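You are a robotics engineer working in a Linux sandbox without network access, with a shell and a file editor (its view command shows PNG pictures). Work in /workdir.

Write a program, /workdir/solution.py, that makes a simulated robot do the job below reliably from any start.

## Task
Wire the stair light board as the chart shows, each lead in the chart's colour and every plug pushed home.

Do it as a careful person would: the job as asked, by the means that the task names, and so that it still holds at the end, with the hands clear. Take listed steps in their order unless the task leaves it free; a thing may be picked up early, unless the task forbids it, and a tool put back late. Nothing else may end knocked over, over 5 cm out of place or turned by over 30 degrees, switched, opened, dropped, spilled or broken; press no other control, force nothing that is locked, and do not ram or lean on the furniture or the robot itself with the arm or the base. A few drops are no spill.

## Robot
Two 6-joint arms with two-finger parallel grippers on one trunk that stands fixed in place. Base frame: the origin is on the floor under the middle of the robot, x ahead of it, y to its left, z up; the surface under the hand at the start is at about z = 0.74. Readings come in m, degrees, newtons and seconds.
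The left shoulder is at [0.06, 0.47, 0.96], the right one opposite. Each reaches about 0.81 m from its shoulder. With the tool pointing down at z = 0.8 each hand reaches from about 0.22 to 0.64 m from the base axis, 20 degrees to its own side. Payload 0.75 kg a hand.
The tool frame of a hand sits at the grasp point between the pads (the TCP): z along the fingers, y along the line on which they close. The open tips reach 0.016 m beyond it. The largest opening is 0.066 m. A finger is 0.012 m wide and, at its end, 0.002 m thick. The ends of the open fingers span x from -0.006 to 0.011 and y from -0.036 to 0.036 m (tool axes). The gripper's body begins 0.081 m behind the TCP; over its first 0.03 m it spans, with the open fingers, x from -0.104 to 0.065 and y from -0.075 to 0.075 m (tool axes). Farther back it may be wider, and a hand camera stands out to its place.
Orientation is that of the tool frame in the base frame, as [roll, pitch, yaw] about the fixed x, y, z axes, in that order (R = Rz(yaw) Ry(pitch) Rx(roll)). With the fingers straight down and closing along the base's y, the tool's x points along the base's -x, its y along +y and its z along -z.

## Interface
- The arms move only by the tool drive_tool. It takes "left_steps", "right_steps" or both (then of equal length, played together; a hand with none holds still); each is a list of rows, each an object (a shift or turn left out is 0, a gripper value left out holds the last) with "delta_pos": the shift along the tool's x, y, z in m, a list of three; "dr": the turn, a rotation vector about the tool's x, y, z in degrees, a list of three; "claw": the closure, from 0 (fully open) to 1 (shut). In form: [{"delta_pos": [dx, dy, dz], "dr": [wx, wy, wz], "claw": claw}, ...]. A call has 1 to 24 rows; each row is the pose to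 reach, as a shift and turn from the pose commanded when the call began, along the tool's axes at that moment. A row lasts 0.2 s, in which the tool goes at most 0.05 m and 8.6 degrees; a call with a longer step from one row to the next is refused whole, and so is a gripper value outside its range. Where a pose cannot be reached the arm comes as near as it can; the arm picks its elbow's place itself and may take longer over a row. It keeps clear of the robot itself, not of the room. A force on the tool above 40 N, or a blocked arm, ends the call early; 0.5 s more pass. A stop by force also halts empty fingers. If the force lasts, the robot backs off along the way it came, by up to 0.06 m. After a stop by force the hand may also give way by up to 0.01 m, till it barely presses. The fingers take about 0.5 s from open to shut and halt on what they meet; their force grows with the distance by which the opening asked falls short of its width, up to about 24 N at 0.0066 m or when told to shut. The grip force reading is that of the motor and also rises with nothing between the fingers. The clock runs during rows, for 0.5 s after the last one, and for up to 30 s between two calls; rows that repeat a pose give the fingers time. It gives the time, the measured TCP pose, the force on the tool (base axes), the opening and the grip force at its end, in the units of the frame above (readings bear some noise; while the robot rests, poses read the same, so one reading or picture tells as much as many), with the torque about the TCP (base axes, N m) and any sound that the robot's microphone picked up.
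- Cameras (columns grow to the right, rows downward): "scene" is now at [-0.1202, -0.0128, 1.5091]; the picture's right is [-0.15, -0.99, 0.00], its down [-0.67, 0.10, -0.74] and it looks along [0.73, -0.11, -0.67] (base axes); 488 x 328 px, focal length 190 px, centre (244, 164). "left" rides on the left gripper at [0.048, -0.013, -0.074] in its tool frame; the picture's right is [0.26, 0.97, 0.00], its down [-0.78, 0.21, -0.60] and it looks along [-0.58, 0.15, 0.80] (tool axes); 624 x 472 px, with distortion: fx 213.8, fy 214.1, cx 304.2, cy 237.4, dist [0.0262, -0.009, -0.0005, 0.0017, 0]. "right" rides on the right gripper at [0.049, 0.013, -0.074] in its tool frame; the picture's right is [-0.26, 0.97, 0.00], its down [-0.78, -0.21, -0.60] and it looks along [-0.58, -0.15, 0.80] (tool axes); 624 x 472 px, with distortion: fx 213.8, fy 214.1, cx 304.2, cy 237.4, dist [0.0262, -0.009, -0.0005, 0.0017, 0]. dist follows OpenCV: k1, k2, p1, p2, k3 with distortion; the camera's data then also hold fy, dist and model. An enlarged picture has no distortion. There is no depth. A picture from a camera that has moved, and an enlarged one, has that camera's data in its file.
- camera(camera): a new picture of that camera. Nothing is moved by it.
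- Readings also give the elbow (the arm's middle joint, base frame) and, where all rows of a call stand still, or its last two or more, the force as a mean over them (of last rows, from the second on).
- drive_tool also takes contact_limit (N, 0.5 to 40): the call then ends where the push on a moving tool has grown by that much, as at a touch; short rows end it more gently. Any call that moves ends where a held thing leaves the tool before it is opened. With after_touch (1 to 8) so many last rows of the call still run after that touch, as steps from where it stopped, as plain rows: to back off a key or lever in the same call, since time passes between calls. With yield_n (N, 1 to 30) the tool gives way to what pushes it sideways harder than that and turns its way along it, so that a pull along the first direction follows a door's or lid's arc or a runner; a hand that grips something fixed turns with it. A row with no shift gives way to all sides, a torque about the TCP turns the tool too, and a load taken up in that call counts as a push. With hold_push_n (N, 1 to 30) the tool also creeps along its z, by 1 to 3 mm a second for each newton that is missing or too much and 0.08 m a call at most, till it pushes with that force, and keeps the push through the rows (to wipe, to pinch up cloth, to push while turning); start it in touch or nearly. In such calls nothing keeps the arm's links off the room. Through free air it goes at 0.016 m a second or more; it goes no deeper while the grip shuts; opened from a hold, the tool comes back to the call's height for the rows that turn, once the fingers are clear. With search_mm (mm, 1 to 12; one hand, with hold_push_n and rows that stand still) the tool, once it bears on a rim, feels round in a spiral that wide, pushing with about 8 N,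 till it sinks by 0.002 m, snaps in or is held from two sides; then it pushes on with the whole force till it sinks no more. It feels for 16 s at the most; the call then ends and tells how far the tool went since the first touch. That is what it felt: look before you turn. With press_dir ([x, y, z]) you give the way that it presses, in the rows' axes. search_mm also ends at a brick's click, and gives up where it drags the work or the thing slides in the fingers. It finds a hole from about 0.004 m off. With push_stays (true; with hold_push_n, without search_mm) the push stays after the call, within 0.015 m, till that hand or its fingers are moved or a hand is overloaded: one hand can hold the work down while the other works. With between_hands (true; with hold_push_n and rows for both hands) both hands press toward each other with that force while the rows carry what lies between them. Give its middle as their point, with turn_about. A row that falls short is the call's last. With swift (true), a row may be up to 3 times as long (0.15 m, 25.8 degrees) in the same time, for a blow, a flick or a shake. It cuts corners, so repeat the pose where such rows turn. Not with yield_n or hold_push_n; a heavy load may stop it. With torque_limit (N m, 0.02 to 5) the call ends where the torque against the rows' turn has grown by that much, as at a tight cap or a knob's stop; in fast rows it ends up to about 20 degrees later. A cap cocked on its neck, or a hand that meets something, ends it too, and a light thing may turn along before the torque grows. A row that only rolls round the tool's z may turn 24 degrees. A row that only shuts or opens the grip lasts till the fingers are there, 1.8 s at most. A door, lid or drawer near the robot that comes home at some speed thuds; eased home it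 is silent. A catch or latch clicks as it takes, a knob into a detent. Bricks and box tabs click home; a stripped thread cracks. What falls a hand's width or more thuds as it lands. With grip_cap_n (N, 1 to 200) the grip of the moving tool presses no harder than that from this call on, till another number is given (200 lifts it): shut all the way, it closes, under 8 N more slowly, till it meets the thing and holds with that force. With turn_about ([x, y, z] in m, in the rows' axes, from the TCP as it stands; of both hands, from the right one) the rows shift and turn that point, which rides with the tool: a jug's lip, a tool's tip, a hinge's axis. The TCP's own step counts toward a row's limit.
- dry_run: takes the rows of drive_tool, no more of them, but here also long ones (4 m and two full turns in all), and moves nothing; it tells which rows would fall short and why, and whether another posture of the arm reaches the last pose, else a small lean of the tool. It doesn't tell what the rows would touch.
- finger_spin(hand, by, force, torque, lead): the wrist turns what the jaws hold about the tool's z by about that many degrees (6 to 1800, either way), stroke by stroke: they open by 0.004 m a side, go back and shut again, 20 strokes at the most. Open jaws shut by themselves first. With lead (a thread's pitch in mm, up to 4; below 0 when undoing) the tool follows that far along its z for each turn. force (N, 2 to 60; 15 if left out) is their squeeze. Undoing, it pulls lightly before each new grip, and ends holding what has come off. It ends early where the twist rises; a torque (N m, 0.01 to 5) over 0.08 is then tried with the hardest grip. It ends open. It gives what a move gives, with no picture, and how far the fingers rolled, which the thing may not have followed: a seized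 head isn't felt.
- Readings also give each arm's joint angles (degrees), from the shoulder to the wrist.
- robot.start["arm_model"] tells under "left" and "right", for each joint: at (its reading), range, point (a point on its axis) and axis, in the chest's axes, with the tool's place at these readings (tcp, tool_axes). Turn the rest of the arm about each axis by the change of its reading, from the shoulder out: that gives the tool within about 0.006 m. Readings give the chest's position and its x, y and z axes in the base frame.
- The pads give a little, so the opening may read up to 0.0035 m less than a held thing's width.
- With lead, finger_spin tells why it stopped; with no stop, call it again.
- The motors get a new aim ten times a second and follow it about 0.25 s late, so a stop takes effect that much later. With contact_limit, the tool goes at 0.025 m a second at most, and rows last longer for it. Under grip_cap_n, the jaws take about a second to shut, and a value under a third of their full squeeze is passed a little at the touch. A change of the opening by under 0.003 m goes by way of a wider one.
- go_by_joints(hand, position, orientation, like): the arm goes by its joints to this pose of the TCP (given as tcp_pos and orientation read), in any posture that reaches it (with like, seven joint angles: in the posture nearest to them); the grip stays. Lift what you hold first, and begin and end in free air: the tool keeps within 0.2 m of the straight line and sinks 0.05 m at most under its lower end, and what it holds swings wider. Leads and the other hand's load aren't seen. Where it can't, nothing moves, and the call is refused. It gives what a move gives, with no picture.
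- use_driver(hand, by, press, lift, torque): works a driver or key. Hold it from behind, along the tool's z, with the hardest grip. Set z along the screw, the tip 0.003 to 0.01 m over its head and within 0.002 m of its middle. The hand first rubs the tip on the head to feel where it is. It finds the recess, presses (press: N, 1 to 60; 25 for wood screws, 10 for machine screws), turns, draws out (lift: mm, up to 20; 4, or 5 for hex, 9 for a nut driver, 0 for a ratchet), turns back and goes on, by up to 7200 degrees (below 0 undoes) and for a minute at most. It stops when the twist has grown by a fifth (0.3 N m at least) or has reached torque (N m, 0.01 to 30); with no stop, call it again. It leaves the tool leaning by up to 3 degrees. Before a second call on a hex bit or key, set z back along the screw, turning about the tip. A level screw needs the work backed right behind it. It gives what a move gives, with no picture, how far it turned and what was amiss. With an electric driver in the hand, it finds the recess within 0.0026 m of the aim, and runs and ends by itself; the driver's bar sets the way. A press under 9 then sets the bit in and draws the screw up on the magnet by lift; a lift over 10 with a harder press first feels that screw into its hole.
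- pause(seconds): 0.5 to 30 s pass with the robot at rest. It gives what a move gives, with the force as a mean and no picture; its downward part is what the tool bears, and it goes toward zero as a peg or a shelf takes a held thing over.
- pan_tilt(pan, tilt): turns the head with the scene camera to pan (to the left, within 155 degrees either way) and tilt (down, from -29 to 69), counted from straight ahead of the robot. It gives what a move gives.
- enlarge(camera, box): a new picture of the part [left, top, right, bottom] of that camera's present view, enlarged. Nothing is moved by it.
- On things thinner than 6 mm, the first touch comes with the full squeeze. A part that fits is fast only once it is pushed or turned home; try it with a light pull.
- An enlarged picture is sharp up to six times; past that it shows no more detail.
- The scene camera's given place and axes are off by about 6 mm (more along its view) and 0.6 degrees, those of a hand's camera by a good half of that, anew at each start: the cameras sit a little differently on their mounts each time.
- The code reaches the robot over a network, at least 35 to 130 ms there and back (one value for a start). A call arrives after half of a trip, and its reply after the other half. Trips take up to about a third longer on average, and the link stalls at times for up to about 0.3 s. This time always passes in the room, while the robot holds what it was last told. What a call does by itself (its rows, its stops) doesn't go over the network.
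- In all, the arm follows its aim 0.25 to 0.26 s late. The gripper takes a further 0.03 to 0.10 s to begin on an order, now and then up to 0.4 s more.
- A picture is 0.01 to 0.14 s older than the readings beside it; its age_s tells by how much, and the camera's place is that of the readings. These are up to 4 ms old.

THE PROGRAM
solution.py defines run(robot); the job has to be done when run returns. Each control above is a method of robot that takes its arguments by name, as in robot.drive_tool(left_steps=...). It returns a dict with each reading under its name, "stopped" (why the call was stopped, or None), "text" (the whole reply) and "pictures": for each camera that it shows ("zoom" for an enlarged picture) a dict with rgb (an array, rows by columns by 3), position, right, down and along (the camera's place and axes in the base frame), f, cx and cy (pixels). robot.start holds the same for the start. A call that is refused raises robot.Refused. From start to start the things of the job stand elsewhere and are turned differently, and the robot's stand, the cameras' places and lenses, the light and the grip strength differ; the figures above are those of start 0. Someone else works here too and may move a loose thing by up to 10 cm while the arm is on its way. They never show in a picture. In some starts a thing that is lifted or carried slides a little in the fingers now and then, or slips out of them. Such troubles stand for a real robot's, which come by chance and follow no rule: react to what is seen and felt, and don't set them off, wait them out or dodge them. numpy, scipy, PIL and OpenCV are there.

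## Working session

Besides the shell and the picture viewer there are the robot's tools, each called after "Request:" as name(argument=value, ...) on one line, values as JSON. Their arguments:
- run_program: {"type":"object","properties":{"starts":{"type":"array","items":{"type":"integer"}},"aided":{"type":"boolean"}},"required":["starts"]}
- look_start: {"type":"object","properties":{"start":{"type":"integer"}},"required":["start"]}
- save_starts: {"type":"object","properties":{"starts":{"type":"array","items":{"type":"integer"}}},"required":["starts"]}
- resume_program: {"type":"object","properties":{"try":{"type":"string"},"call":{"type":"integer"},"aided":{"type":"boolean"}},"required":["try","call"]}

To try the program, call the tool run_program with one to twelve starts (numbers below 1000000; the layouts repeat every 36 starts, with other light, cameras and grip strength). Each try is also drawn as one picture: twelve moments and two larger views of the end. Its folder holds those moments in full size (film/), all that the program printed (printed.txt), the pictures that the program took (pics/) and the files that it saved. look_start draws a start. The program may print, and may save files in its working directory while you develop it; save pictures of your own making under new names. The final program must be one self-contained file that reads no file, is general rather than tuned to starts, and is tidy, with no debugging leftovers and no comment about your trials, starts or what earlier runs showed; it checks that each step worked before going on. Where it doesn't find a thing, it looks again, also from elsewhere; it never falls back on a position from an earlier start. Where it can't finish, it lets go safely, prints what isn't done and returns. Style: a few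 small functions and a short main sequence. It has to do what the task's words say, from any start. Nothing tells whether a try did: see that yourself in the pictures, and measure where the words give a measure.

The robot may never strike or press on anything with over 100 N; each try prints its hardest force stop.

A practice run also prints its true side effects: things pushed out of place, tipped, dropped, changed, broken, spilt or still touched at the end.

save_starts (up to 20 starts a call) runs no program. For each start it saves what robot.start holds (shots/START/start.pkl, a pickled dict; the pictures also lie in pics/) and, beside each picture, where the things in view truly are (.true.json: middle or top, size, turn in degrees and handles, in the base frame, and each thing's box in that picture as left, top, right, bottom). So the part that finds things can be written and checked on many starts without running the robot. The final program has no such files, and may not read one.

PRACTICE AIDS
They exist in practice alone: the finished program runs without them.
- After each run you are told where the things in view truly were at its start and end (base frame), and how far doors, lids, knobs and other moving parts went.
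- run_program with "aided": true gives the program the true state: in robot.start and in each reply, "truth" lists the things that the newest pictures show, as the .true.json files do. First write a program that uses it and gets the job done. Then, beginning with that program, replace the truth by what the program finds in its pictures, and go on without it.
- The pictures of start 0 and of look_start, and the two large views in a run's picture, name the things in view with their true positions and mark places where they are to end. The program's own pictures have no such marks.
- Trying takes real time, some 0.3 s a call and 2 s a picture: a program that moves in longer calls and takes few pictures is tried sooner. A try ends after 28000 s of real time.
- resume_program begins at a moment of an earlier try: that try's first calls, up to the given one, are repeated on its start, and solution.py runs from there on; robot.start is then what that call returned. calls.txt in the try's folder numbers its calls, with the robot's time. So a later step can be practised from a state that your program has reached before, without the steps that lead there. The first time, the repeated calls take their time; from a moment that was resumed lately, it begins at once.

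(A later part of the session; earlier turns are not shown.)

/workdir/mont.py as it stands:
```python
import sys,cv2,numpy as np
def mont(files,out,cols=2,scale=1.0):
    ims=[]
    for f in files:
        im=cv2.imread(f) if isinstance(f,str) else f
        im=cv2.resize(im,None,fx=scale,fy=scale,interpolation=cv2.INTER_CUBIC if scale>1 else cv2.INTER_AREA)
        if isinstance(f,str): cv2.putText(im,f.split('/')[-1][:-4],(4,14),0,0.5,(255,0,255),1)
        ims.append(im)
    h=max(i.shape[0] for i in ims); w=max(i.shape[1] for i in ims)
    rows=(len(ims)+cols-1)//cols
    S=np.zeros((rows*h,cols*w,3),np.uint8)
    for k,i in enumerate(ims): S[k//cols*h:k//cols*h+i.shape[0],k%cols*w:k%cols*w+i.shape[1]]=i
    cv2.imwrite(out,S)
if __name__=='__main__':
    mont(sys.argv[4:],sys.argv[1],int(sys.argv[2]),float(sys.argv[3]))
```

```bash
cd /workdir; ls; wc -l src/*; cat src/a_head.py
```

```text
build.py
cal_res.pkl
dev.py
mont.py
pics
runs
shots
solution.py
src
start0
t1.py
t2.py
t3.py
t4.py
t5.py
t6.py
t7.py
t8.py
tools_sheet.py
v
  128 src/a_head.py
  202 src/b_vision.py
  179 src/c_arm.py
   24 src/e2.py
   62 src/e3.py
   14 src/e4.py
   31 src/e5.py
   41 src/e6.py
   30 src/kin.py
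   34 src/xlib.py
   40 src/z_dev.py
  785 total
"""Wire the stair light board as its chart shows.

The hands and cameras are first calibrated on the board's sockets. Then each plug is picked up,
tipped in the fingers until it can stand upright under a slanting hand, lined up with its socket
by the hand's camera and pushed home.
"""
import itertools
from typing import NamedTuple

import cv2
import numpy as np
from scipy.optimize import least_squares
from scipy.spatial.transform import Rotation

UP = np.array([0.0, 0.0, 1.0])
HANDS = ('left', 'right')
TABLE_Z, BOARD_Z = 0.74, 0.776

# The board in its own frame: x to its right, y to its back, z up from the middle of its face.
BOARD_HALF = np.array([0.18, 0.12])
DISC_RADIUS = 0.0085
SOCKETS = {name: np.array([u, v, 0]) / 1000 for name, (u, v) in {
    'downstairs 1': (-58, 92), 'upstairs 1': (58, 92),
    'downstairs 2': (-58, 44), 'upstairs 2': (58, 44),
    'downstairs COM': (-130, 22), 'upstairs COM': (130, 22),
    'fuse OUT': (-150, -45), 'lamp L': (150, -45),
    'fuse IN': (-95, -88), 'lamp N': (95, -88),
    'supply L': (-22, -88), 'supply N': (22, -88)}.items()}
SOCKET_POINTS = np.array(list(SOCKETS.values()))

# A plug: a round body with the pin at its front and the cable at its back.
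RADIUS, BODY, PIN = 0.006, 0.030, 0.015


class Trouble(Exception):
    """A step did not work."""


# ---------------------------------------------------------------- geometry

def unit(v):
    return v / np.linalg.norm(v, axis=-1, keepdims=True)


def turn(vector):
    return Rotation.from_rotvec(vector).as_matrix()


def turn_of(matrix):
    return Rotation.from_matrix(matrix).as_rotvec()


def about(axis, angle):
    c, s = np.cos(angle), np.sin(angle)
    i, j = (axis + 1) % 3, (axis + 2) % 3
    matrix = np.eye(3)
    matrix[i, i], matrix[i, j], matrix[j, i], matrix[j, j] = c, -s, s, c
    return matrix


def frame(position, axes):
    pose = np.eye(4)
    pose[:3, :3], pose[:3, 3] = axes, position
    return pose


def nudge(six):
    return frame(six[:3], turn(six[3:]))


def apply(pose, points):
    return points @ pose[:3, :3].T + pose[:3, 3]


def level(azimuth):
    return np.array([np.cos(azimuth), np.sin(azimuth), 0.0])


def angle_between(a, b):
    return np.degrees(np.arccos(np.clip(unit(a) @ unit(b), -1, 1)))


def square_to(direction):
    """Two unit vectors at right angles to the direction and to each other."""
    first = unit(np.cross(direction, np.eye(3)[np.argmin(np.abs(direction))]))
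    return np.array([first, np.cross(direction, first)])


inv = np.linalg.inv
norm = np.linalg.norm


# ---------------------------------------------------------------- kinematics

SHOULDER = np.array([0.06, -0.47, 0.96])
UPPER_ARM, UPPER_BEND, FOREARM, HAND_LENGTH = 0.30594, np.radians(11.31), 0.3, 0.1998
JOINT_LOW = np.radians([-170, -100, 20, -170, 14, -170])
JOINT_HIGH = np.radians([170, 68, 170, 170, 122, 170])
TOOL_AXES = about(1, np.pi / 2)
MIRROR = {'right': np.diag([1.0, 1, 1, 1]), 'left': np.diag([1.0, -1, 1, 1])}


def forward(hand, q):
    """The tool's pose at these joint angles."""
    fore = about(2, q[0]) @ about(1, q[1] + q[2] - np.pi / 2)
    elbow = SHOULDER + UPPER_ARM * about(2, q[0]) @ about(1, q[1] + UPPER_BEND)[:, 2]
    axes = fore @ about(0, q[3]) @ about(1, q[4]) @ about(0, q[5]) @ TOOL_AXES
    pose = frame(elbow + FOREARM * fore[:, 0] + HAND_LENGTH * axes[:, 2], axes)
    return MIRROR[hand] @ pose @ MIRROR[hand]


def inverse(hand, pose):
    """The joint angles for this pose, the elbow up; beyond reach, those of the straight arm."""
    pose = MIRROR[hand] @ pose @ MIRROR[hand]
    wrist = pose[:3, 3] - HAND_LENGTH * pose[:3, 2] - SHOULDER
    span = np.clip(norm(wrist), 0.05, UPPER_ARM + FOREARM - 1e-6)
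    pan, dip = np.arctan2(wrist[1], wrist[0]), np.arctan2(norm(wrist[:2]), wrist[2])
    upper = dip - np.arccos((span ** 2 + UPPER_ARM ** 2 - FOREARM ** 2) / (2 * span * UPPER_ARM))
    fore = dip + np.arccos((span ** 2 + FOREARM ** 2 - UPPER_ARM ** 2) / (2 * span * FOREARM))
    w = (about(2, pan) @ about(1, fore - np.pi / 2)).T @ pose[:3, :3] @ TOOL_AXES.T
    return np.array([pan, upper - UPPER_BEND, fore - upper + UPPER_BEND, np.arctan2(w[1, 0], -w[2, 0]),
                     np.arccos(np.clip(w[0, 0], -1, 1)), np.arctan2(w[0, 1], w[0, 2])])


def leeway(q):
    """How far, in degrees, the joints are from their limits and from the straight elbow and wrist."""
    return np.degrees(min((q - JOINT_LOW).min(), (JOINT_HIGH - q).min()))
```

```bash
cd /workdir; cat src/b_vision.py; cat src/c_arm.py
```

```text
# ---------------------------------------------------------------- pictures

class View:
    """A picture without distortion and the pose of the camera that took it."""

    def __init__(self, picture, pose):
        self.rgb, self.pose = picture['rgb'], pose
        self.f, self.centre = picture['f'], np.array([picture['cx'], picture['cy']]) - 0.5

    def project(self, points, pose=None):
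        local = apply(inv(self.pose if pose is None else pose), points)
        return self.f * local[..., :2] / np.maximum(local[..., 2:], 1e-4) + self.centre

    def ray(self, pixels):
        flat = (pixels - self.centre) / self.f
        return np.concatenate([flat, np.ones_like(flat[..., :1])], -1) @ self.pose[:3, :3].T

    def on_level(self, pixels, z):
        ray = self.ray(pixels)
        return self.pose[:3, 3] + ray * (z - self.pose[2, 3]) / ray[..., 2:]

    def pixel_size(self, point):
        return apply(inv(self.pose), point)[2] / self.f

    def shows(self, pixels):
        return np.all((pixels > 1) & (pixels < np.array(self.rgb.shape[1::-1]) - 2), axis=-1)

    def sample(self, pixels, image=None):
        pixels = np.clip(pixels, -9, 9999).astype(np.float32)
        return cv2.remap(self.rgb if image is None else image, pixels, None, cv2.INTER_LINEAR)

    def flatten(self, plane, half, step):
        """The picture laid onto the x-y plane of a frame, and the place of each pixel in it."""
        x, y = np.meshgrid(np.arange(-half[0], half[0], step), np.arange(-half[1], half[1], step))
        places = np.dstack([x, y, np.zeros_like(x)])
        return self.sample(self.project(apply(plane, places))), places


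def camera_pose(picture):
    axes = np.array([picture['right'], picture['down'], picture['along']]).T
    return frame(picture['position'], turn(turn_of(axes)))


def disc(diameter):
    size = max(1, int(diameter) | 1)
    return cv2.getStructuringElement(cv2.MORPH_ELLIPSE, (size, size))


def colour_mask(rgb, colour):
    r, g, b = np.moveaxis(rgb.astype(np.float32), -1, 0)
    if colour == 'red':
        mask = r > 1.7 * np.maximum(g, b) + 10
    elif colour == 'yellow':
        mask = (np.minimum(r, g) > 1.8 * b + 15) & (g > 0.6 * r) & (r > 0.85 * g)
    else:
        mask = (b > 2.3 * r + 15) & (b > 1.2 * g)
    return mask.astype(np.uint8)


def colour_strength(rgb, colour):
    weights = {'red': (1, -0.5, -0.5), 'yellow': (0.5, 0.5, -1), 'blue': (-1, 0, 1)}[colour]
    return rgb.astype(np.float32) @ np.array(weights, np.float32)


def find_edges(view, image, pixels, normals, reach, inside=None):
    """Where the image falls off most steeply along each normal, and how steeply."""
    steps = np.arange(-reach - 2, reach + 2.01, 0.5)
    line = pixels[:, None] + steps[None, :, None] * normals[:, None]
    profile = view.sample(line, image)
    fall = cv2.GaussianBlur(profile[:, :-2] - profile[:, 2:], (5, 1), 1.0)
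    score = fall * np.exp(-0.5 * (steps[1:-1] / (reach + 1)) ** 2)
    if inside is not None:
        score = score * (view.sample(line - 2.5 * normals[:, None], inside)[:, 1:-1] > 0.5)
    best = 1 + np.argmax(score[:, 1:-1], axis=1)
    rows = np.arange(len(best))
    a, b, c = fall[rows, best - 1], fall[rows, best], fall[rows, best + 1]
    offset = steps[best + 1] + 0.5 * np.clip(0.5 * (a - c) / np.minimum(a - 2 * b + c, -1e-3), -1, 1)
    found = pixels + offset[:, None] * normals
    return found, np.where(view.shows(found) & (score[rows, best] > 0), b, 0)


# ---------------------------------------------------------------- finding the board

def dark_discs(view, plane, half, step=0.0007):
    """The middles, in the plane's frame, of dark round spots about the size of a socket."""
    flat, places = view.flatten(plane, half, step)
    grey = flat.max(axis=2)
    white = cv2.morphologyEx(grey, cv2.MORPH_CLOSE, np.ones((int(0.03 / step),) * 2))
    dark = ((grey < 0.6 * white) & (white > 70)).astype(np.uint8)
    dark = cv2.morphologyEx(dark, cv2.MORPH_OPEN, disc(0.003 / step))
    spots = []
    for outline in cv2.findContours(dark, cv2.RETR_EXTERNAL, cv2.CHAIN_APPROX_NONE)[0]:
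        area = cv2.contourArea(outline)
        if 0.55 < area * step ** 2 / (np.pi * DISC_RADIUS ** 2) < 1.6:
            middle, (short, long), _ = cv2.fitEllipse(outline)
            if short > 0.68 * long and abs(area / (np.pi / 4 * short * long) - 1) < 0.035:
                spots.append(places[0, 0] + step * np.array([*middle, 0]))
    return np.array(spots).reshape(-1, 3)


def match_sockets(spots, yaws, farthest):
    """The turn and shift of the socket pattern that fits the spots best."""
    best, most = np.eye(4), 0
    for yaw in np.radians(yaws):
        pattern = SOCKET_POINTS @ about(2, yaw).T
        shifts = (spots[:, None] - pattern).reshape(-1, 3)
        gaps = norm(spots[None, :, None] - pattern[None, None] - shifts[:, None, None], axis=-1)
        scores = np.exp(-(gaps.min(axis=2) / 0.012) ** 2).sum(axis=1) - norm(shifts, axis=1)
        scores[norm(shifts, axis=1) > farthest] = 0
        if scores.size and scores.max() > most:
            best, most = frame(shifts[scores.argmax()], about(2, yaw)), scores.max()
    return best


def sight_board(view, board, farthest, yaws=(-5, 0, 5)):
    """The board's pose as this picture shows it, the sockets seen and their pixels; or None."""
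    board = board @ match_sockets(dark_discs(view, board, BOARD_HALF + farthest), yaws, farthest)
    for gate in (0.018, 0.008, 0.003):
        spots = dark_discs(view, board, BOARD_HALF + 0.01, 0.0005)
        gaps = norm(spots[:, None] - SOCKET_POINTS, axis=-1)
        near = gaps.min(axis=1) < gate
        if near.sum() < 5:
            return None
        points = SOCKET_POINTS[gaps.argmin(axis=1)[near]]
        pixels = view.project(apply(board, spots[near]))

        def misfit(six):
            return np.r_[(view.project(apply(board @ nudge(six), points)) - pixels).ravel(), six[3:]]

        fit = least_squares(misfit, np.zeros(6), loss='soft_l1')
        board = board @ nudge(fit.x)
    return (board, points, pixels) if np.abs(fit.fun).max() < 1.5 else None


# ---------------------------------------------------------------- finding plugs

class Plug(NamedTuple):
    """The middle of a plug's body and the way that its pin points."""
    middle: np.ndarray
    way: np.ndarray

    @property
    def tip(self):
        return self.middle + (BODY / 2 + PIN) * self.way

    def moved(self, pose):
        return Plug(apply(pose, self.middle), pose[:3, :3] @ self.way)

    def changed(self, five):
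        return Plug(self.middle + five[:3], unit(self.way + five[3:] @ square_to(self.way)))


def silhouette(view, plug):
    """Points on the outline of a plug's body, as (along, outward), and their normals in the picture."""
    to_eye = view.pose[:3, 3] - plug.middle
    height = to_eye @ plug.way
    across = to_eye - height * plug.way
    front, side = unit(across), np.cross(plug.way, unit(across))
    graze = np.arccos(min(RADIUS / norm(across), 1))
    along, angles = [], []
    for sign in (-1, 1):
        along += list(np.linspace(-0.45, 0.45, 24) * BODY) + [sign * (BODY / 2 - 0.0002)] * 16
        faces_eye = sign * height > BODY / 2
        angles += [sign * graze] * 24 + list(np.linspace(-1.05, 1.05, 16) + np.pi * faces_eye)
    along, angles = np.array(along), np.array(angles)
    outward = RADIUS * (np.outer(np.cos(angles), front) + np.outer(np.sin(angles), side))
    on_side = np.abs(along) < 0.46 * BODY
    tangent = np.where(on_side[:, None], plug.way * RADIUS, np.cross(plug.way, outward))
    points = plug.middle + np.outer(along, plug.way) + outward
    pixels = view.project(points)
    normals = unit(view.project(points + 0.01 * tangent) - pixels)[:, ::-1] * [1, -1]
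    normals *= np.sign(np.sum(normals * (pixels - view.project(plug.middle)), axis=1))[:, None]
    return along, outward, normals


def fit_plug(views, colour, guess, prior=None, slack=0.003):
    """Fit a plug's outline to the pictures; also gives the share of the outline that fits."""
    images = [(colour_strength(v.rgb, colour), colour_mask(v.rgb, colour).astype(np.float32)) for v in views]
    plug = guess
    for reach in slack * np.array([1, 0.7, 0.4, 0.2, 0.1]):
        edges = []
        for view, (strength, mask) in zip(views, images):
            along, outward, normals = silhouette(view, plug)
            pixels = view.project(plug.middle + np.outer(along, plug.way) + outward)
            window = max(1.5, reach / view.pixel_size(plug.middle))
            found, fall = find_edges(view, strength, pixels, normals, window, mask)
            edges.append((view, along, outward, normals, found, fall > 4))

        def misfit(five):
            new = plug.changed(five)
            rows = [np.sum((view.project(new.middle + np.outer(along, new.way) + outward
                                         - np.outer(outward @ new.way, new.way)) - found) * normals, axis=1)[seen]
                    for view, along, outward, normals, found, seen in edges]
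            return np.concatenate(rows + [prior(new) if prior else [], five * [30, 30, 30, 1, 1]])

        scale = max(0.4, 0.2 * reach / views[-1].pixel_size(plug.middle))
        fit = least_squares(misfit, np.zeros(5), loss='cauchy', f_scale=scale,
                            x_scale=[1e-3, 1e-3, 1e-3, 0.05, 0.05], max_nfev=15)
        plug = plug.changed(fit.x)
    count = sum(e[-1].sum() for e in edges)
    return plug, np.sum(np.abs(fit.fun[:count]) < 1) / sum(len(e[-1]) for e in edges)

# ---------------------------------------------------------------- the arms

class Rig:
    """The robot with its latest readings."""

    def __init__(self, robot):
        self.robot, self.readings = robot, dict(robot.start)
        self.lenses = dict(robot.start['pictures'])
        self.arms = {hand: Arm(self, hand) for hand in HANDS}
        self.scene_mount = np.eye(4)

    def call(self, name, **arguments):
        try:
            reply = getattr(self.robot, name)(**arguments)
        except self.robot.Refused as refusal:
            raise Trouble(f'{name} was refused: {refusal}') from None
        self.readings.update(reply)
        return reply

    def enlarge(self, camera, pose, points, margin):
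        """An enlarged picture round some points, for a camera that is about at this pose."""
        lens = self.lenses[camera]
        size = np.array(lens['rgb'].shape[1::-1])
        local = apply(inv(pose), np.atleast_2d(points))
        depth = np.maximum(local[:, 2:], 0.03)
        pixels = lens['f'] * local[:, :2] / depth + [lens['cx'], lens['cy']]
        low, high = (pixels - lens['f'] * margin / depth).min(0), (pixels + lens['f'] * margin / depth).max(0)
        low, high = np.clip(low, 0, size), np.clip(high, 0, size)
        half = size / 2 * np.clip(((high - low) / size).max(), 1 / 6, 1)
        middle = np.clip((low + high) / 2, half, size - half)
        box = np.round(np.r_[middle - half, middle + half]).astype(int).tolist()
        return self.call('enlarge', camera=camera, box=box)['pictures']['zoom']

    def overview(self, points, margin):
        picture = self.enlarge('scene', camera_pose(self.lenses['scene']) @ self.scene_mount, points, margin)
        return View(picture, camera_pose(picture) @ self.scene_mount)


class Arm:
    """One arm. Poses are true ones: the readings put right by the joint offsets and the camera's seat."""

    def __init__(self, rig, hand):
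        self.rig, self.hand = rig, hand
        self.offsets, self.mount = np.zeros(6), np.eye(4)
        self.camera = inv(self.read_pose()) @ camera_pose(rig.lenses[hand])
        self.aim = self.read_pose()

    def reading(self, name):
        return self.rig.readings[f'{self.hand}_{name}']

    def read_pose(self):
        return frame(self.reading('tcp_pos'),
                     Rotation.from_euler('xyz', self.reading('orientation'), degrees=True).as_matrix())

    def read_joints(self):
        return np.radians(np.delete(self.reading('joint angles'), 2))

    def correction(self, q, offsets):
        return forward(self.hand, q + offsets) @ inv(forward(self.hand, q))

    def pose(self):
        return self.correction(self.read_joints(), self.offsets) @ self.read_pose()

    def look(self, points, margin):
        picture = self.rig.enlarge(self.hand, self.pose() @ self.camera @ self.mount, points, margin)
        return View(picture, self.correction(self.read_joints(), self.offsets) @ camera_pose(picture) @ self.mount)

    def swing(self, pose):
        """Go through free air by the joints."""
        q = inverse(self.hand, pose) - self.offsets
        aim = forward(self.hand, q)
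        self.rig.call('go_by_joints', hand=self.hand, position=aim[:3, 3].tolist(),
                      orientation=Rotation.from_matrix(aim[:3, :3]).as_euler('xyz', degrees=True).tolist(),
                      like=np.insert(np.degrees(q), 2, 0).tolist())
        self.aim = aim

    def send(self, aims, **options):
        rows = [inv(self.aim) @ aim for aim in aims]
        steps = [{'delta_pos': row[:3, 3].tolist(), 'dr': np.degrees(turn_of(row[:3, :3])).tolist()} for row in rows]
        reply = self.rig.call('drive_tool', **{f'{self.hand}_steps': steps}, **options)
        self.aim = aims[-1]
        return reply

    def grip(self, width, **options):
        claw = float(np.clip(1 - width / 0.066, 0, 1))
        self.rig.call('drive_tool', **{f'{self.hand}_steps': [{'claw': claw}]}, **options)


def hand_pose(position, azimuth, lean):
    """The hand leaning so that its fingers point toward the azimuth, the camera on the underside.

    With a lean below zero they point the other way and the camera is on top.
    """
    return frame(position, about(2, azimuth) @ about(1, np.pi - lean))


def shoulder(hand):
    return apply(MIRROR[hand], SHOULDER)


def bearing(hand, point):
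    way = point - shoulder(hand)
    return np.arctan2(way[1], way[0])


def park(arm):
    arm.swing(hand_pose(apply(MIRROR[arm.hand], np.array([0.28, -0.6, 1.05])), 0, 0))


# ---------------------------------------------------------------- calibration

def find_board(rig):
    for tilt in (50, 42, 58):
        rig.call('pan_tilt', pan=0, tilt=tilt)
        rig.lenses['scene'] = rig.call('camera', camera='scene')['pictures']['scene']
        middle = frame([0.45, 0, BOARD_Z], about(2, -np.pi / 2))
        sight = sight_board(rig.overview(middle[:3, 3], 0.24), middle, 0.3, range(-40, 41, 3))
        if sight and len(sight[1]) >= 9:
            return frame([*sight[0][:2, 3], BOARD_Z], about(2, np.arctan2(sight[0][1, 0], sight[0][0, 0])))
    raise Trouble('the board was not found')


def survey_poses(arm, board):
    """Poses of many kinds from which the hand's camera sees the board's sockets."""
    middle = board[:3, 3]
    side = 1 if arm.hand == 'left' else -1
    for swing, lean, roll in ((0, 15, 0), (35, 35, 0), (-35, 30, -60), (0, 30, -150), (0, 10, -90),
                              (0, 10, 80), (10, 35, 140), (0, -10, 0)):
        pose = hand_pose([0, 0, 0], bearing(arm.hand, middle) + side * np.radians(swing), np.radians(lean))
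        pose = pose @ nudge([0, 0, 0, 0, 0, side * np.radians(roll)])
        sight = pose[:3, :3] @ unit(np.array([-0.2, 0, 1]))
        eye = middle + sight * 0.19 / sight[2]
        for back in np.arange(0, 0.2, 0.02):
            pose[:3, 3] = eye - pose[:3, :3] @ arm.camera[:3, 3] - back * level(bearing(arm.hand, middle))
            if leeway(inverse(arm.hand, pose)) > 3 and pose[0, 3] < middle[0] + 0.06:
                yield pose
                break


def calibrate(rig, board):
    """Fit the joint offsets, the cameras' seats and the board's place to pictures of the sockets."""
    shots = []
    for arm in rig.arms.values():
        for pose in survey_poses(arm, board):
            arm.swing(pose)
            view = arm.look(apply(board, SOCKET_POINTS), 0.03)
            sight = sight_board(view, board, 0.06)
            if sight:
                shots.append((arm, arm.read_joints(), view, *sight[1:]))
        park(arm)
    view = rig.overview(apply(board, SOCKET_POINTS), 0.03)
    sight = sight_board(view, board, 0.03)
    if not sight or any(sum(shot[0] is arm for shot in shots) < 4 for arm in rig.arms.values()):
        raise Trouble('too few pictures showed the sockets')
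    shots.append((None, None, view, *sight[1:]))
    per_arm = [0.035] * 6 + [0.004] * 3 + [0.006] * 3
    spread = np.array([0.03, 0.03, 0.001, 0.05] + [0.007] * 3 + [0.012] * 3 + per_arm * 2)

    def unpack(x):
        x = x * spread
        return (board @ nudge([*x[:3], 0, 0, x[3]]), nudge(x[4:10]),
                {hand: (part[:6], nudge(part[6:])) for hand, part in zip(HANDS, (x[10:22], x[22:]))})

    def misfit(x):
        place, scene_mount, parts = unpack(x)
        rows = [0.5 * x]
        for arm, q, view, points, pixels in shots:
            pose = (arm.correction(q, parts[arm.hand][0]) @ view.pose @ parts[arm.hand][1] if arm
                    else view.pose @ scene_mount)
            rows.append((view.project(apply(place, points), pose) - pixels).ravel() * (1 if arm else 3))
        return np.concatenate(rows)

    fit = least_squares(misfit, np.zeros(len(spread)), loss='soft_l1')
    board, rig.scene_mount, parts = unpack(fit.x)
    for hand, arm in rig.arms.items():
        arm.offsets, arm.mount = parts[hand]
    note('calibrated', len(shots), np.std(fit.fun[len(spread):]), board[:3, 3], np.degrees(np.arctan2(board[1, 0], board[0, 0])), {h: (np.degrees(a.offsets).round(2), (1000 * a.mount[:3, 3]).round(1)) for h, a in rig.arms.items()})
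    return board
```

```bash
cd /workdir; cat src/z_dev.py; cat src/e6.py; cat dev.py; cat build.py; ls runs/009_start6; grep -v "mean force\|stops so far\|times; it has" runs/009_start6/printed.txt | cut -c1-260 | head -80
```

```text
# ---------------------------------------------------------------- DEV ONLY
import pickle, time, base64, zlib
np.set_printoptions(precision=4, suppress=True, linewidth=220)
LOG = []
def note(*a): print(f'[{len(LOG)}]', *a)
_call = Rig.call
def _logged(self, name, **k):
    r = _call(self, name, **k)
    LOG.append((name, k, {a: b for a, b in r.items() if a not in ('pictures', 'text')}, {h: a.aim for h, a in getattr(self, 'arms', {}).items()}))
    if r.get('stopped'): note('STOPPED', r['stopped'][:150])
    extra = [f'{a}: {b}' for a, b in r.items() if a not in self.robot.start and a not in ('pictures', 'truth') and 'allow a turn' not in a]
    if extra: note('extra', str(extra)[:300])
    return r
Rig.call = _logged
VIEWS = []
_vinit = View.__init__
def _vlog(self, picture, pose):
    _vinit(self, picture, pose); self.n = len(LOG); VIEWS.append(self)
View.__init__ = _vlog
def dump():
    pickle.dump(LOG, open('log.pkl', 'wb'))
    pickle.dump([(v.n, cv2.imencode('.jpg', v.rgb, [cv2.IMWRITE_JPEG_QUALITY, 98, cv2.IMWRITE_JPEG_SAMPLING_FACTOR, cv2.IMWRITE_JPEG_SAMPLING_FACTOR_444])[1], v.pose, v.f, v.centre) for v in VIEWS], open('views.pkl', 'wb'))
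def snap(rig, **more):
    state = dict(scene=rig.scene_mount, lenses={c: {k: (v if k != 'rgb' else v.shape) for k, v in p.items()} for c, p in rig.lenses.items()},
                 arms={h: {k: v for k, v in a.__dict__.items() if k != 'rig'} for h, a in rig.arms.items()}, more=more)
    pickle.dump(state, open(f'snap{len(LOG):04d}.pkl', 'wb')); note('snap')
def unsnap(robot, text):
    state = pickle.loads(zlib.decompress(base64.b64decode(text)))
    rig = Rig.__new__(Rig); rig.robot = robot; rig.readings = dict(robot.start); rig.scene_mount = state['scene']
    rig.lenses = {c: dict(p, rgb=np.zeros(p['rgb'], np.uint8)) for c, p in state['lenses'].items()}
    rig.arms = {}
    for h, d in state['arms'].items():
        a = rig.arms[h] = Arm.__new__(Arm); a.__dict__.update(d); a.rig = rig
    return rig, state['more']
def true_plugs(rig, colour=''):
    out = []
    for t in rig.readings.get('truth') or []:
        if 'plug' in t['name'] and colour in t['name']: out.append((t['name'][0], t['centre'], t['yaw'], t['tilt']))
    return out
def line(arm,pose,step=0.03,**k):
    now=arm.pose(); goal=forward(arm.hand,inverse(arm.hand,pose)-arm.offsets); read=arm.read_pose()
    end=frame(arm.aim[:3,3]+goal[:3,3]-read[:3,3],goal[:3,:3]@read[:3,:3].T@arm.aim[:3,:3])
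    d=inv(arm.aim)@end; w=turn_of(d[:3,:3]); n=int(max(1,np.ceil(max(norm(d[:3,3])/step,norm(w)/0.12))))
    return arm.send([arm.aim@nudge(np.r_[d[:3,3],w]*i/n) for i in range(1,n+1)],**k)
def settle(arm,pose,n=4):
    for i in range(n):
        line(arm,pose); e=arm.pose()[:3,3]-pose[:3,3]
        if norm(e)<0.0007: break
    note('settled',i+1,e*1000)
def run(robot):
  try:
    rig=Rig(robot)
    for a in rig.arms.values(): park(a)
    board=find_board(rig); note(board[:3,3])
    board=calibrate(rig,board)
    snap(rig,board=board)
    arm=rig.arms['left']
    S=apply(board,SOCKETS['downstairs 2'])
    P=hand_pose(S+[0,0,0.10],bearing('left',S)-0.5,np.radians(50)); arm.swing(P); q0=inverse('left',arm.aim); note(np.degrees(q0))
    for j in range(6):
        for d in (2,2.3,2.0,1.7,1.4,1.1,0.8,0.5,0.8,1.1,1.4,1.7,0):
            q=q0.copy(); q[j]+=np.radians(d)*(-1 if j in(1,2) else 1); arm.send([forward('left',q)])
    arm.swing(hand_pose(np.array([0.33,0.3,0.95]),0,0))
    rig.overview(np.array([0.4,0.3,0.75]),0.2)
    ps=true_plugs(rig); note(ps)
    for nm,col in (('r','red'),('y','yellow')):
        t=min([p for p in ps if p[0]==nm and p[1][1]>0],key=lambda p:p[1][0]); az=np.radians(t[2]-90); g=Plug(np.array(t[1])-0.0035*level(az),level(az))
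        for al in (40,20):
            R=hand_pose([0,0,0],az+np.pi,-np.radians(al)); R[:3,3]=g.middle-0.006*R[:3,2]+[0,0,0.008]
            arm.grip(0.035)
            up=lambda h:frame(R[:3,3]+[0,0,h],R[:3,:3])
            arm.swing(up(0.1)); line(arm,up(0.04))
            v=arm.look(g.middle,0.04); p,q=fit_plug([v],col,g); note('lying',g,p,q)
            settle(arm,up(0.005)); v=arm.look(g.middle,0.027);  p,q=fit_plug([v],col,g); note('lying',p,q)
            line(arm,up(-0.004),0.004); note(arm.pose()[:3,3],arm.reading('force'))
            arm.grip(0); note('w',arm.reading('width'))
            v=arm.look(g.middle,0.027); h=g.moved(inv(arm.pose())); note('held',h,true_plugs(rig,col),arm.pose().round(5).tolist())
            line(arm,up(0.05)); v=arm.look(apply(arm.pose(),h.middle),0.027); note(true_plugs(rig,col),arm.pose().round(5).tolist())
            line(arm,up(-0.002),0.01); arm.grip(0.03); line(arm,up(0.1))
  finally: dump()
import json,pickle,glob,sys,os,time
for _f in sorted(glob.glob('/workdir/src/[a-h]_*.py')): exec(compile(open(_f).read(),_f,'exec'))
from mont import mont
np.set_printoptions(precision=4,suppress=True,linewidth=200)
def loadpic(f):
    p=json.load(open(f[:-4]+'.json')); p={k:(np.array(v) if isinstance(v,list) else v) for k,v in p.items()}; p['rgb']=cv2.imread(f)[:,:,::-1].copy(); return p
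def loadview(f):
    p=loadpic(f); return View(p,camera_pose(p))
def draw(view,plugs,k=2,im=None):
    if im is None: im=cv2.resize(view.rgb[:,:,::-1],None,fx=k,fy=k,interpolation=cv2.INTER_CUBIC)
    for plug in plugs:
        a,o,n=silhouette(view,plug); px=view.project(plug.middle+np.outer(a,plug.way)+o)
        for u in np.r_[px,view.project(plug.tip[None]),view.project((plug.middle-plug.way*(BODY/2+0.008))[None])]:
            if np.abs(u).max()<5000: cv2.circle(im,tuple(np.round((u+0.5)*k-0.5).astype(int)),1,(0,255,0),-1)
    return im
import sys,glob,base64,zlib,re
parts=[open(f).read() for f in sorted(glob.glob('src/[a-h]_*.py'))]
args=sys.argv[1:]
if args and args[0]=='final':
    src='\n'.join(parts); src=re.sub(r'(?m)^ *(note|snap)\(.*\n','',src); src=re.sub(r'\n{4,}','\n\n\n',src)
else:
    src='\n'.join(parts)+open('src/z_dev.py').read()
    for a in args:
        if a.endswith('.pkl'): src+='\nSNAP=%r\n'%base64.b64encode(zlib.compress(open(a,'rb').read())).decode()
        else: src+=open(a).read()
compile(src,'solution.py','exec'); open('solution.py','w').write(src)
calls.txt
film
film.png
log.pkl
pics
printed.txt
snap0040.pkl
solution.py
views.pkl
[4] extra ['taken: ']
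[5] [ 0.3834 -0.02    0.776 ]
[40] calibrated 17 0.2485478981421441 [ 0.3828 -0.0341  0.7764] -89.05849277080097 {'left': (array([-0.81, -0.38,  0.26,  2.08, -1.03,  1.52]), array([ 1.4, -1.3,  6.9])), 'right': (array([ 0.62,  0.15, -0.18, -1.66, -1.08,  0.94]), array([-3.8, -3.2, -4.2]))}
[40] snap
[41] [ 41.9847  31.8647  95.0413  69.905   30.8173 -97.6967]
[121] [('r', [0.387, 0.224, 0.746], -118.0, 90), ('r', [0.368, 0.187, 0.746], -118.0, 90), ('r', [0.385, -0.316, 0.746], -101.0, 90), ('r', [0.377, -0.357, 0.746], -101.0, 90), ('y', [0.457, 0.328, 0.746], -102.0, 90), ('y', [0.448, 0.287, 0.746], -102.0, 90),
[125] lying Plug(middle=array([0.3711, 0.1854, 0.746 ]), way=array([-0.8829,  0.4695,  0.    ])) Plug(middle=array([0.3737, 0.1853, 0.7447]), way=array([-0.8766,  0.4761, -0.07  ])) 0.9
[127] STOPPED stopped in row 1 (left hand): the force on the tool passed its limit at 40 N (the readings are from after the stop); the commanded pose is now the mea
[129] settled 4 [-0.241   0.3083  9.0588]
[130] lying Plug(middle=array([0.3742, 0.1851, 0.7455]), way=array([-0.8811,  0.4728, -0.0088])) 0.875
[131] STOPPED stopped in row 3 (left hand): the force on the tool passed its limit at 40 N (the readings are from after the stop); the commanded pose is now the mea
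[131] [0.3743 0.1841 0.7727] [4.8, -3.7, 0.9]
[132] w 0.0
[133] held Plug(middle=array([-0.0148, -0.    ,  0.0227]), way=array([ 0.7613, -0.031 ,  0.6477])) [('r', [0.387, 0.224, 0.746], -118.0, 90), ('r', [0.368, 0.187, 0.746], -118.0, 90), ('r', [0.385, -0.316, 0.746], -101.0, 90), ('r', [0.377, -0.357, 0.746], -10
[135] [('r', [0.387, 0.224, 0.746], -118.0, 90), ('r', [0.368, 0.187, 0.746], -118.0, 90), ('r', [0.385, -0.316, 0.746], -101.0, 90), ('r', [0.377, -0.357, 0.746], -101.0, 90)] [[-0.67217, 0.4735, -0.5692, 0.37669], [0.36355, 0.88079, 0.30338, 0.18541], [0.645
[142] lying Plug(middle=array([0.3711, 0.1854, 0.746 ]), way=array([-0.8829,  0.4695,  0.    ])) Plug(middle=array([0.3742, 0.1851, 0.7445]), way=array([-0.8818,  0.4716, -0.0009])) 0.95
[146] settled 4 [ 0.7104  0.7583 -0.4466]
[147] lying Plug(middle=array([0.374 , 0.1848, 0.7457]), way=array([-0.8821,  0.4708,  0.0129])) 0.9125
[148] [0.3741 0.1849 0.7636] [-6.5, 9.1, 22.1]
[149] w 0.0108
[150] held Plug(middle=array([0.0007, 0.0005, 0.0129]), way=array([0.9437, 0.0326, 0.3292])) [('r', [0.387, 0.224, 0.746], -119.0, 90), ('r', [0.367, 0.185, 0.746], -117.0, 90), ('r', [0.385, -0.316, 0.746], -101.0, 90), ('r', [0.377, -0.357, 0.746], -101.0, 9
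[152] [('r', [0.387, 0.226, 0.746], -117.0, 90), ('r', [0.362, 0.187, 0.784], -118.0, 92), ('r', [0.385, -0.316, 0.746], -101.0, 90), ('r', [0.377, -0.357, 0.746], -101.0, 90)] [[-0.82755, 0.46258, -0.31807, 0.36941], [0.43071, 0.88657, 0.16875, 0.18368], [0.3
[159] lying Plug(middle=array([0.4514, 0.2863, 0.746 ]), way=array([-0.9781,  0.2079,  0.    ])) Plug(middle=array([0.4539, 0.2861, 0.7449]), way=array([-0.9756,  0.2085, -0.068 ])) 0.9
[163] settled 4 [-0.9745 -0.2897 -2.0664]
[164] lying Plug(middle=array([0.4538, 0.286 , 0.746 ]), way=array([-0.9789,  0.2044, -0.0039])) 0.825
[165] [0.4546 0.2854 0.76  ] [-11.2, 5.0, 4.2]
[166] w 0.0107
[167] held Plug(middle=array([-0.005 ,  0.0001,  0.0127]), way=array([0.7666, 0.0019, 0.6421])) [('y', [0.457, 0.328, 0.746], -102.0, 90), ('y', [0.448, 0.287, 0.746], -101.0, 90), ('y', [0.302, -0.261, 0.746], -95.0, 90), ('y', [0.298, -0.303, 0.746], -95.0, 
[169] [('y', [0.457, 0.331, 0.746], -102.0, 90), ('y', [0.448, 0.287, 0.784], -101.0, 91), ('y', [0.302, -0.261, 0.746], -95.0, 90), ('y', [0.298, -0.303, 0.746], -95.0, 90)] [[-0.74046, 0.20959, -0.63859, 0.45528], [0.15419, 0.97777, 0.14212, 0.28588], [0.654
[176] lying Plug(middle=array([0.4514, 0.2863, 0.746 ]), way=array([-0.9781,  0.2079,  0.    ])) Plug(middle=array([0.4561, 0.2843, 0.7448]), way=array([-0.9776,  0.2103,  0.0018])) 0.9125
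[180] settled 4 [-0.5511 -0.927  -0.3185]
[181] lying Plug(middle=array([0.4559, 0.2843, 0.746 ]), way=array([-0.9777,  0.2095,  0.0123])) 0.9125
[182] [0.4564 0.2847 0.7615] [1.6, -0.6, 3.7]
[183] w 0.0102
[184] held Plug(middle=array([-0.0001, -0.0001,  0.0154]), way=array([0.9435, 0.0015, 0.3312])) [('y', [0.457, 0.328, 0.746], -102.0, 90), ('y', [0.45, 0.286, 0.746], -102.0, 91), ('y', [0.302, -0.261, 0.746], -95.0, 90), ('y', [0.298, -0.303, 0.746], -95.0, 9
[186] [('y', [0.457, 0.33, 0.746], -102.0, 90), ('y', [0.443, 0.289, 0.781], -102.0, 92), ('y', [0.302, -0.261, 0.746], -95.0, 90), ('y', [0.298, -0.303, 0.746], -95.0, 90)] [[-0.91144, 0.20851, -0.35469, 0.44932], [0.19163, 0.97799, 0.0825, 0.28807], [0.36409
```

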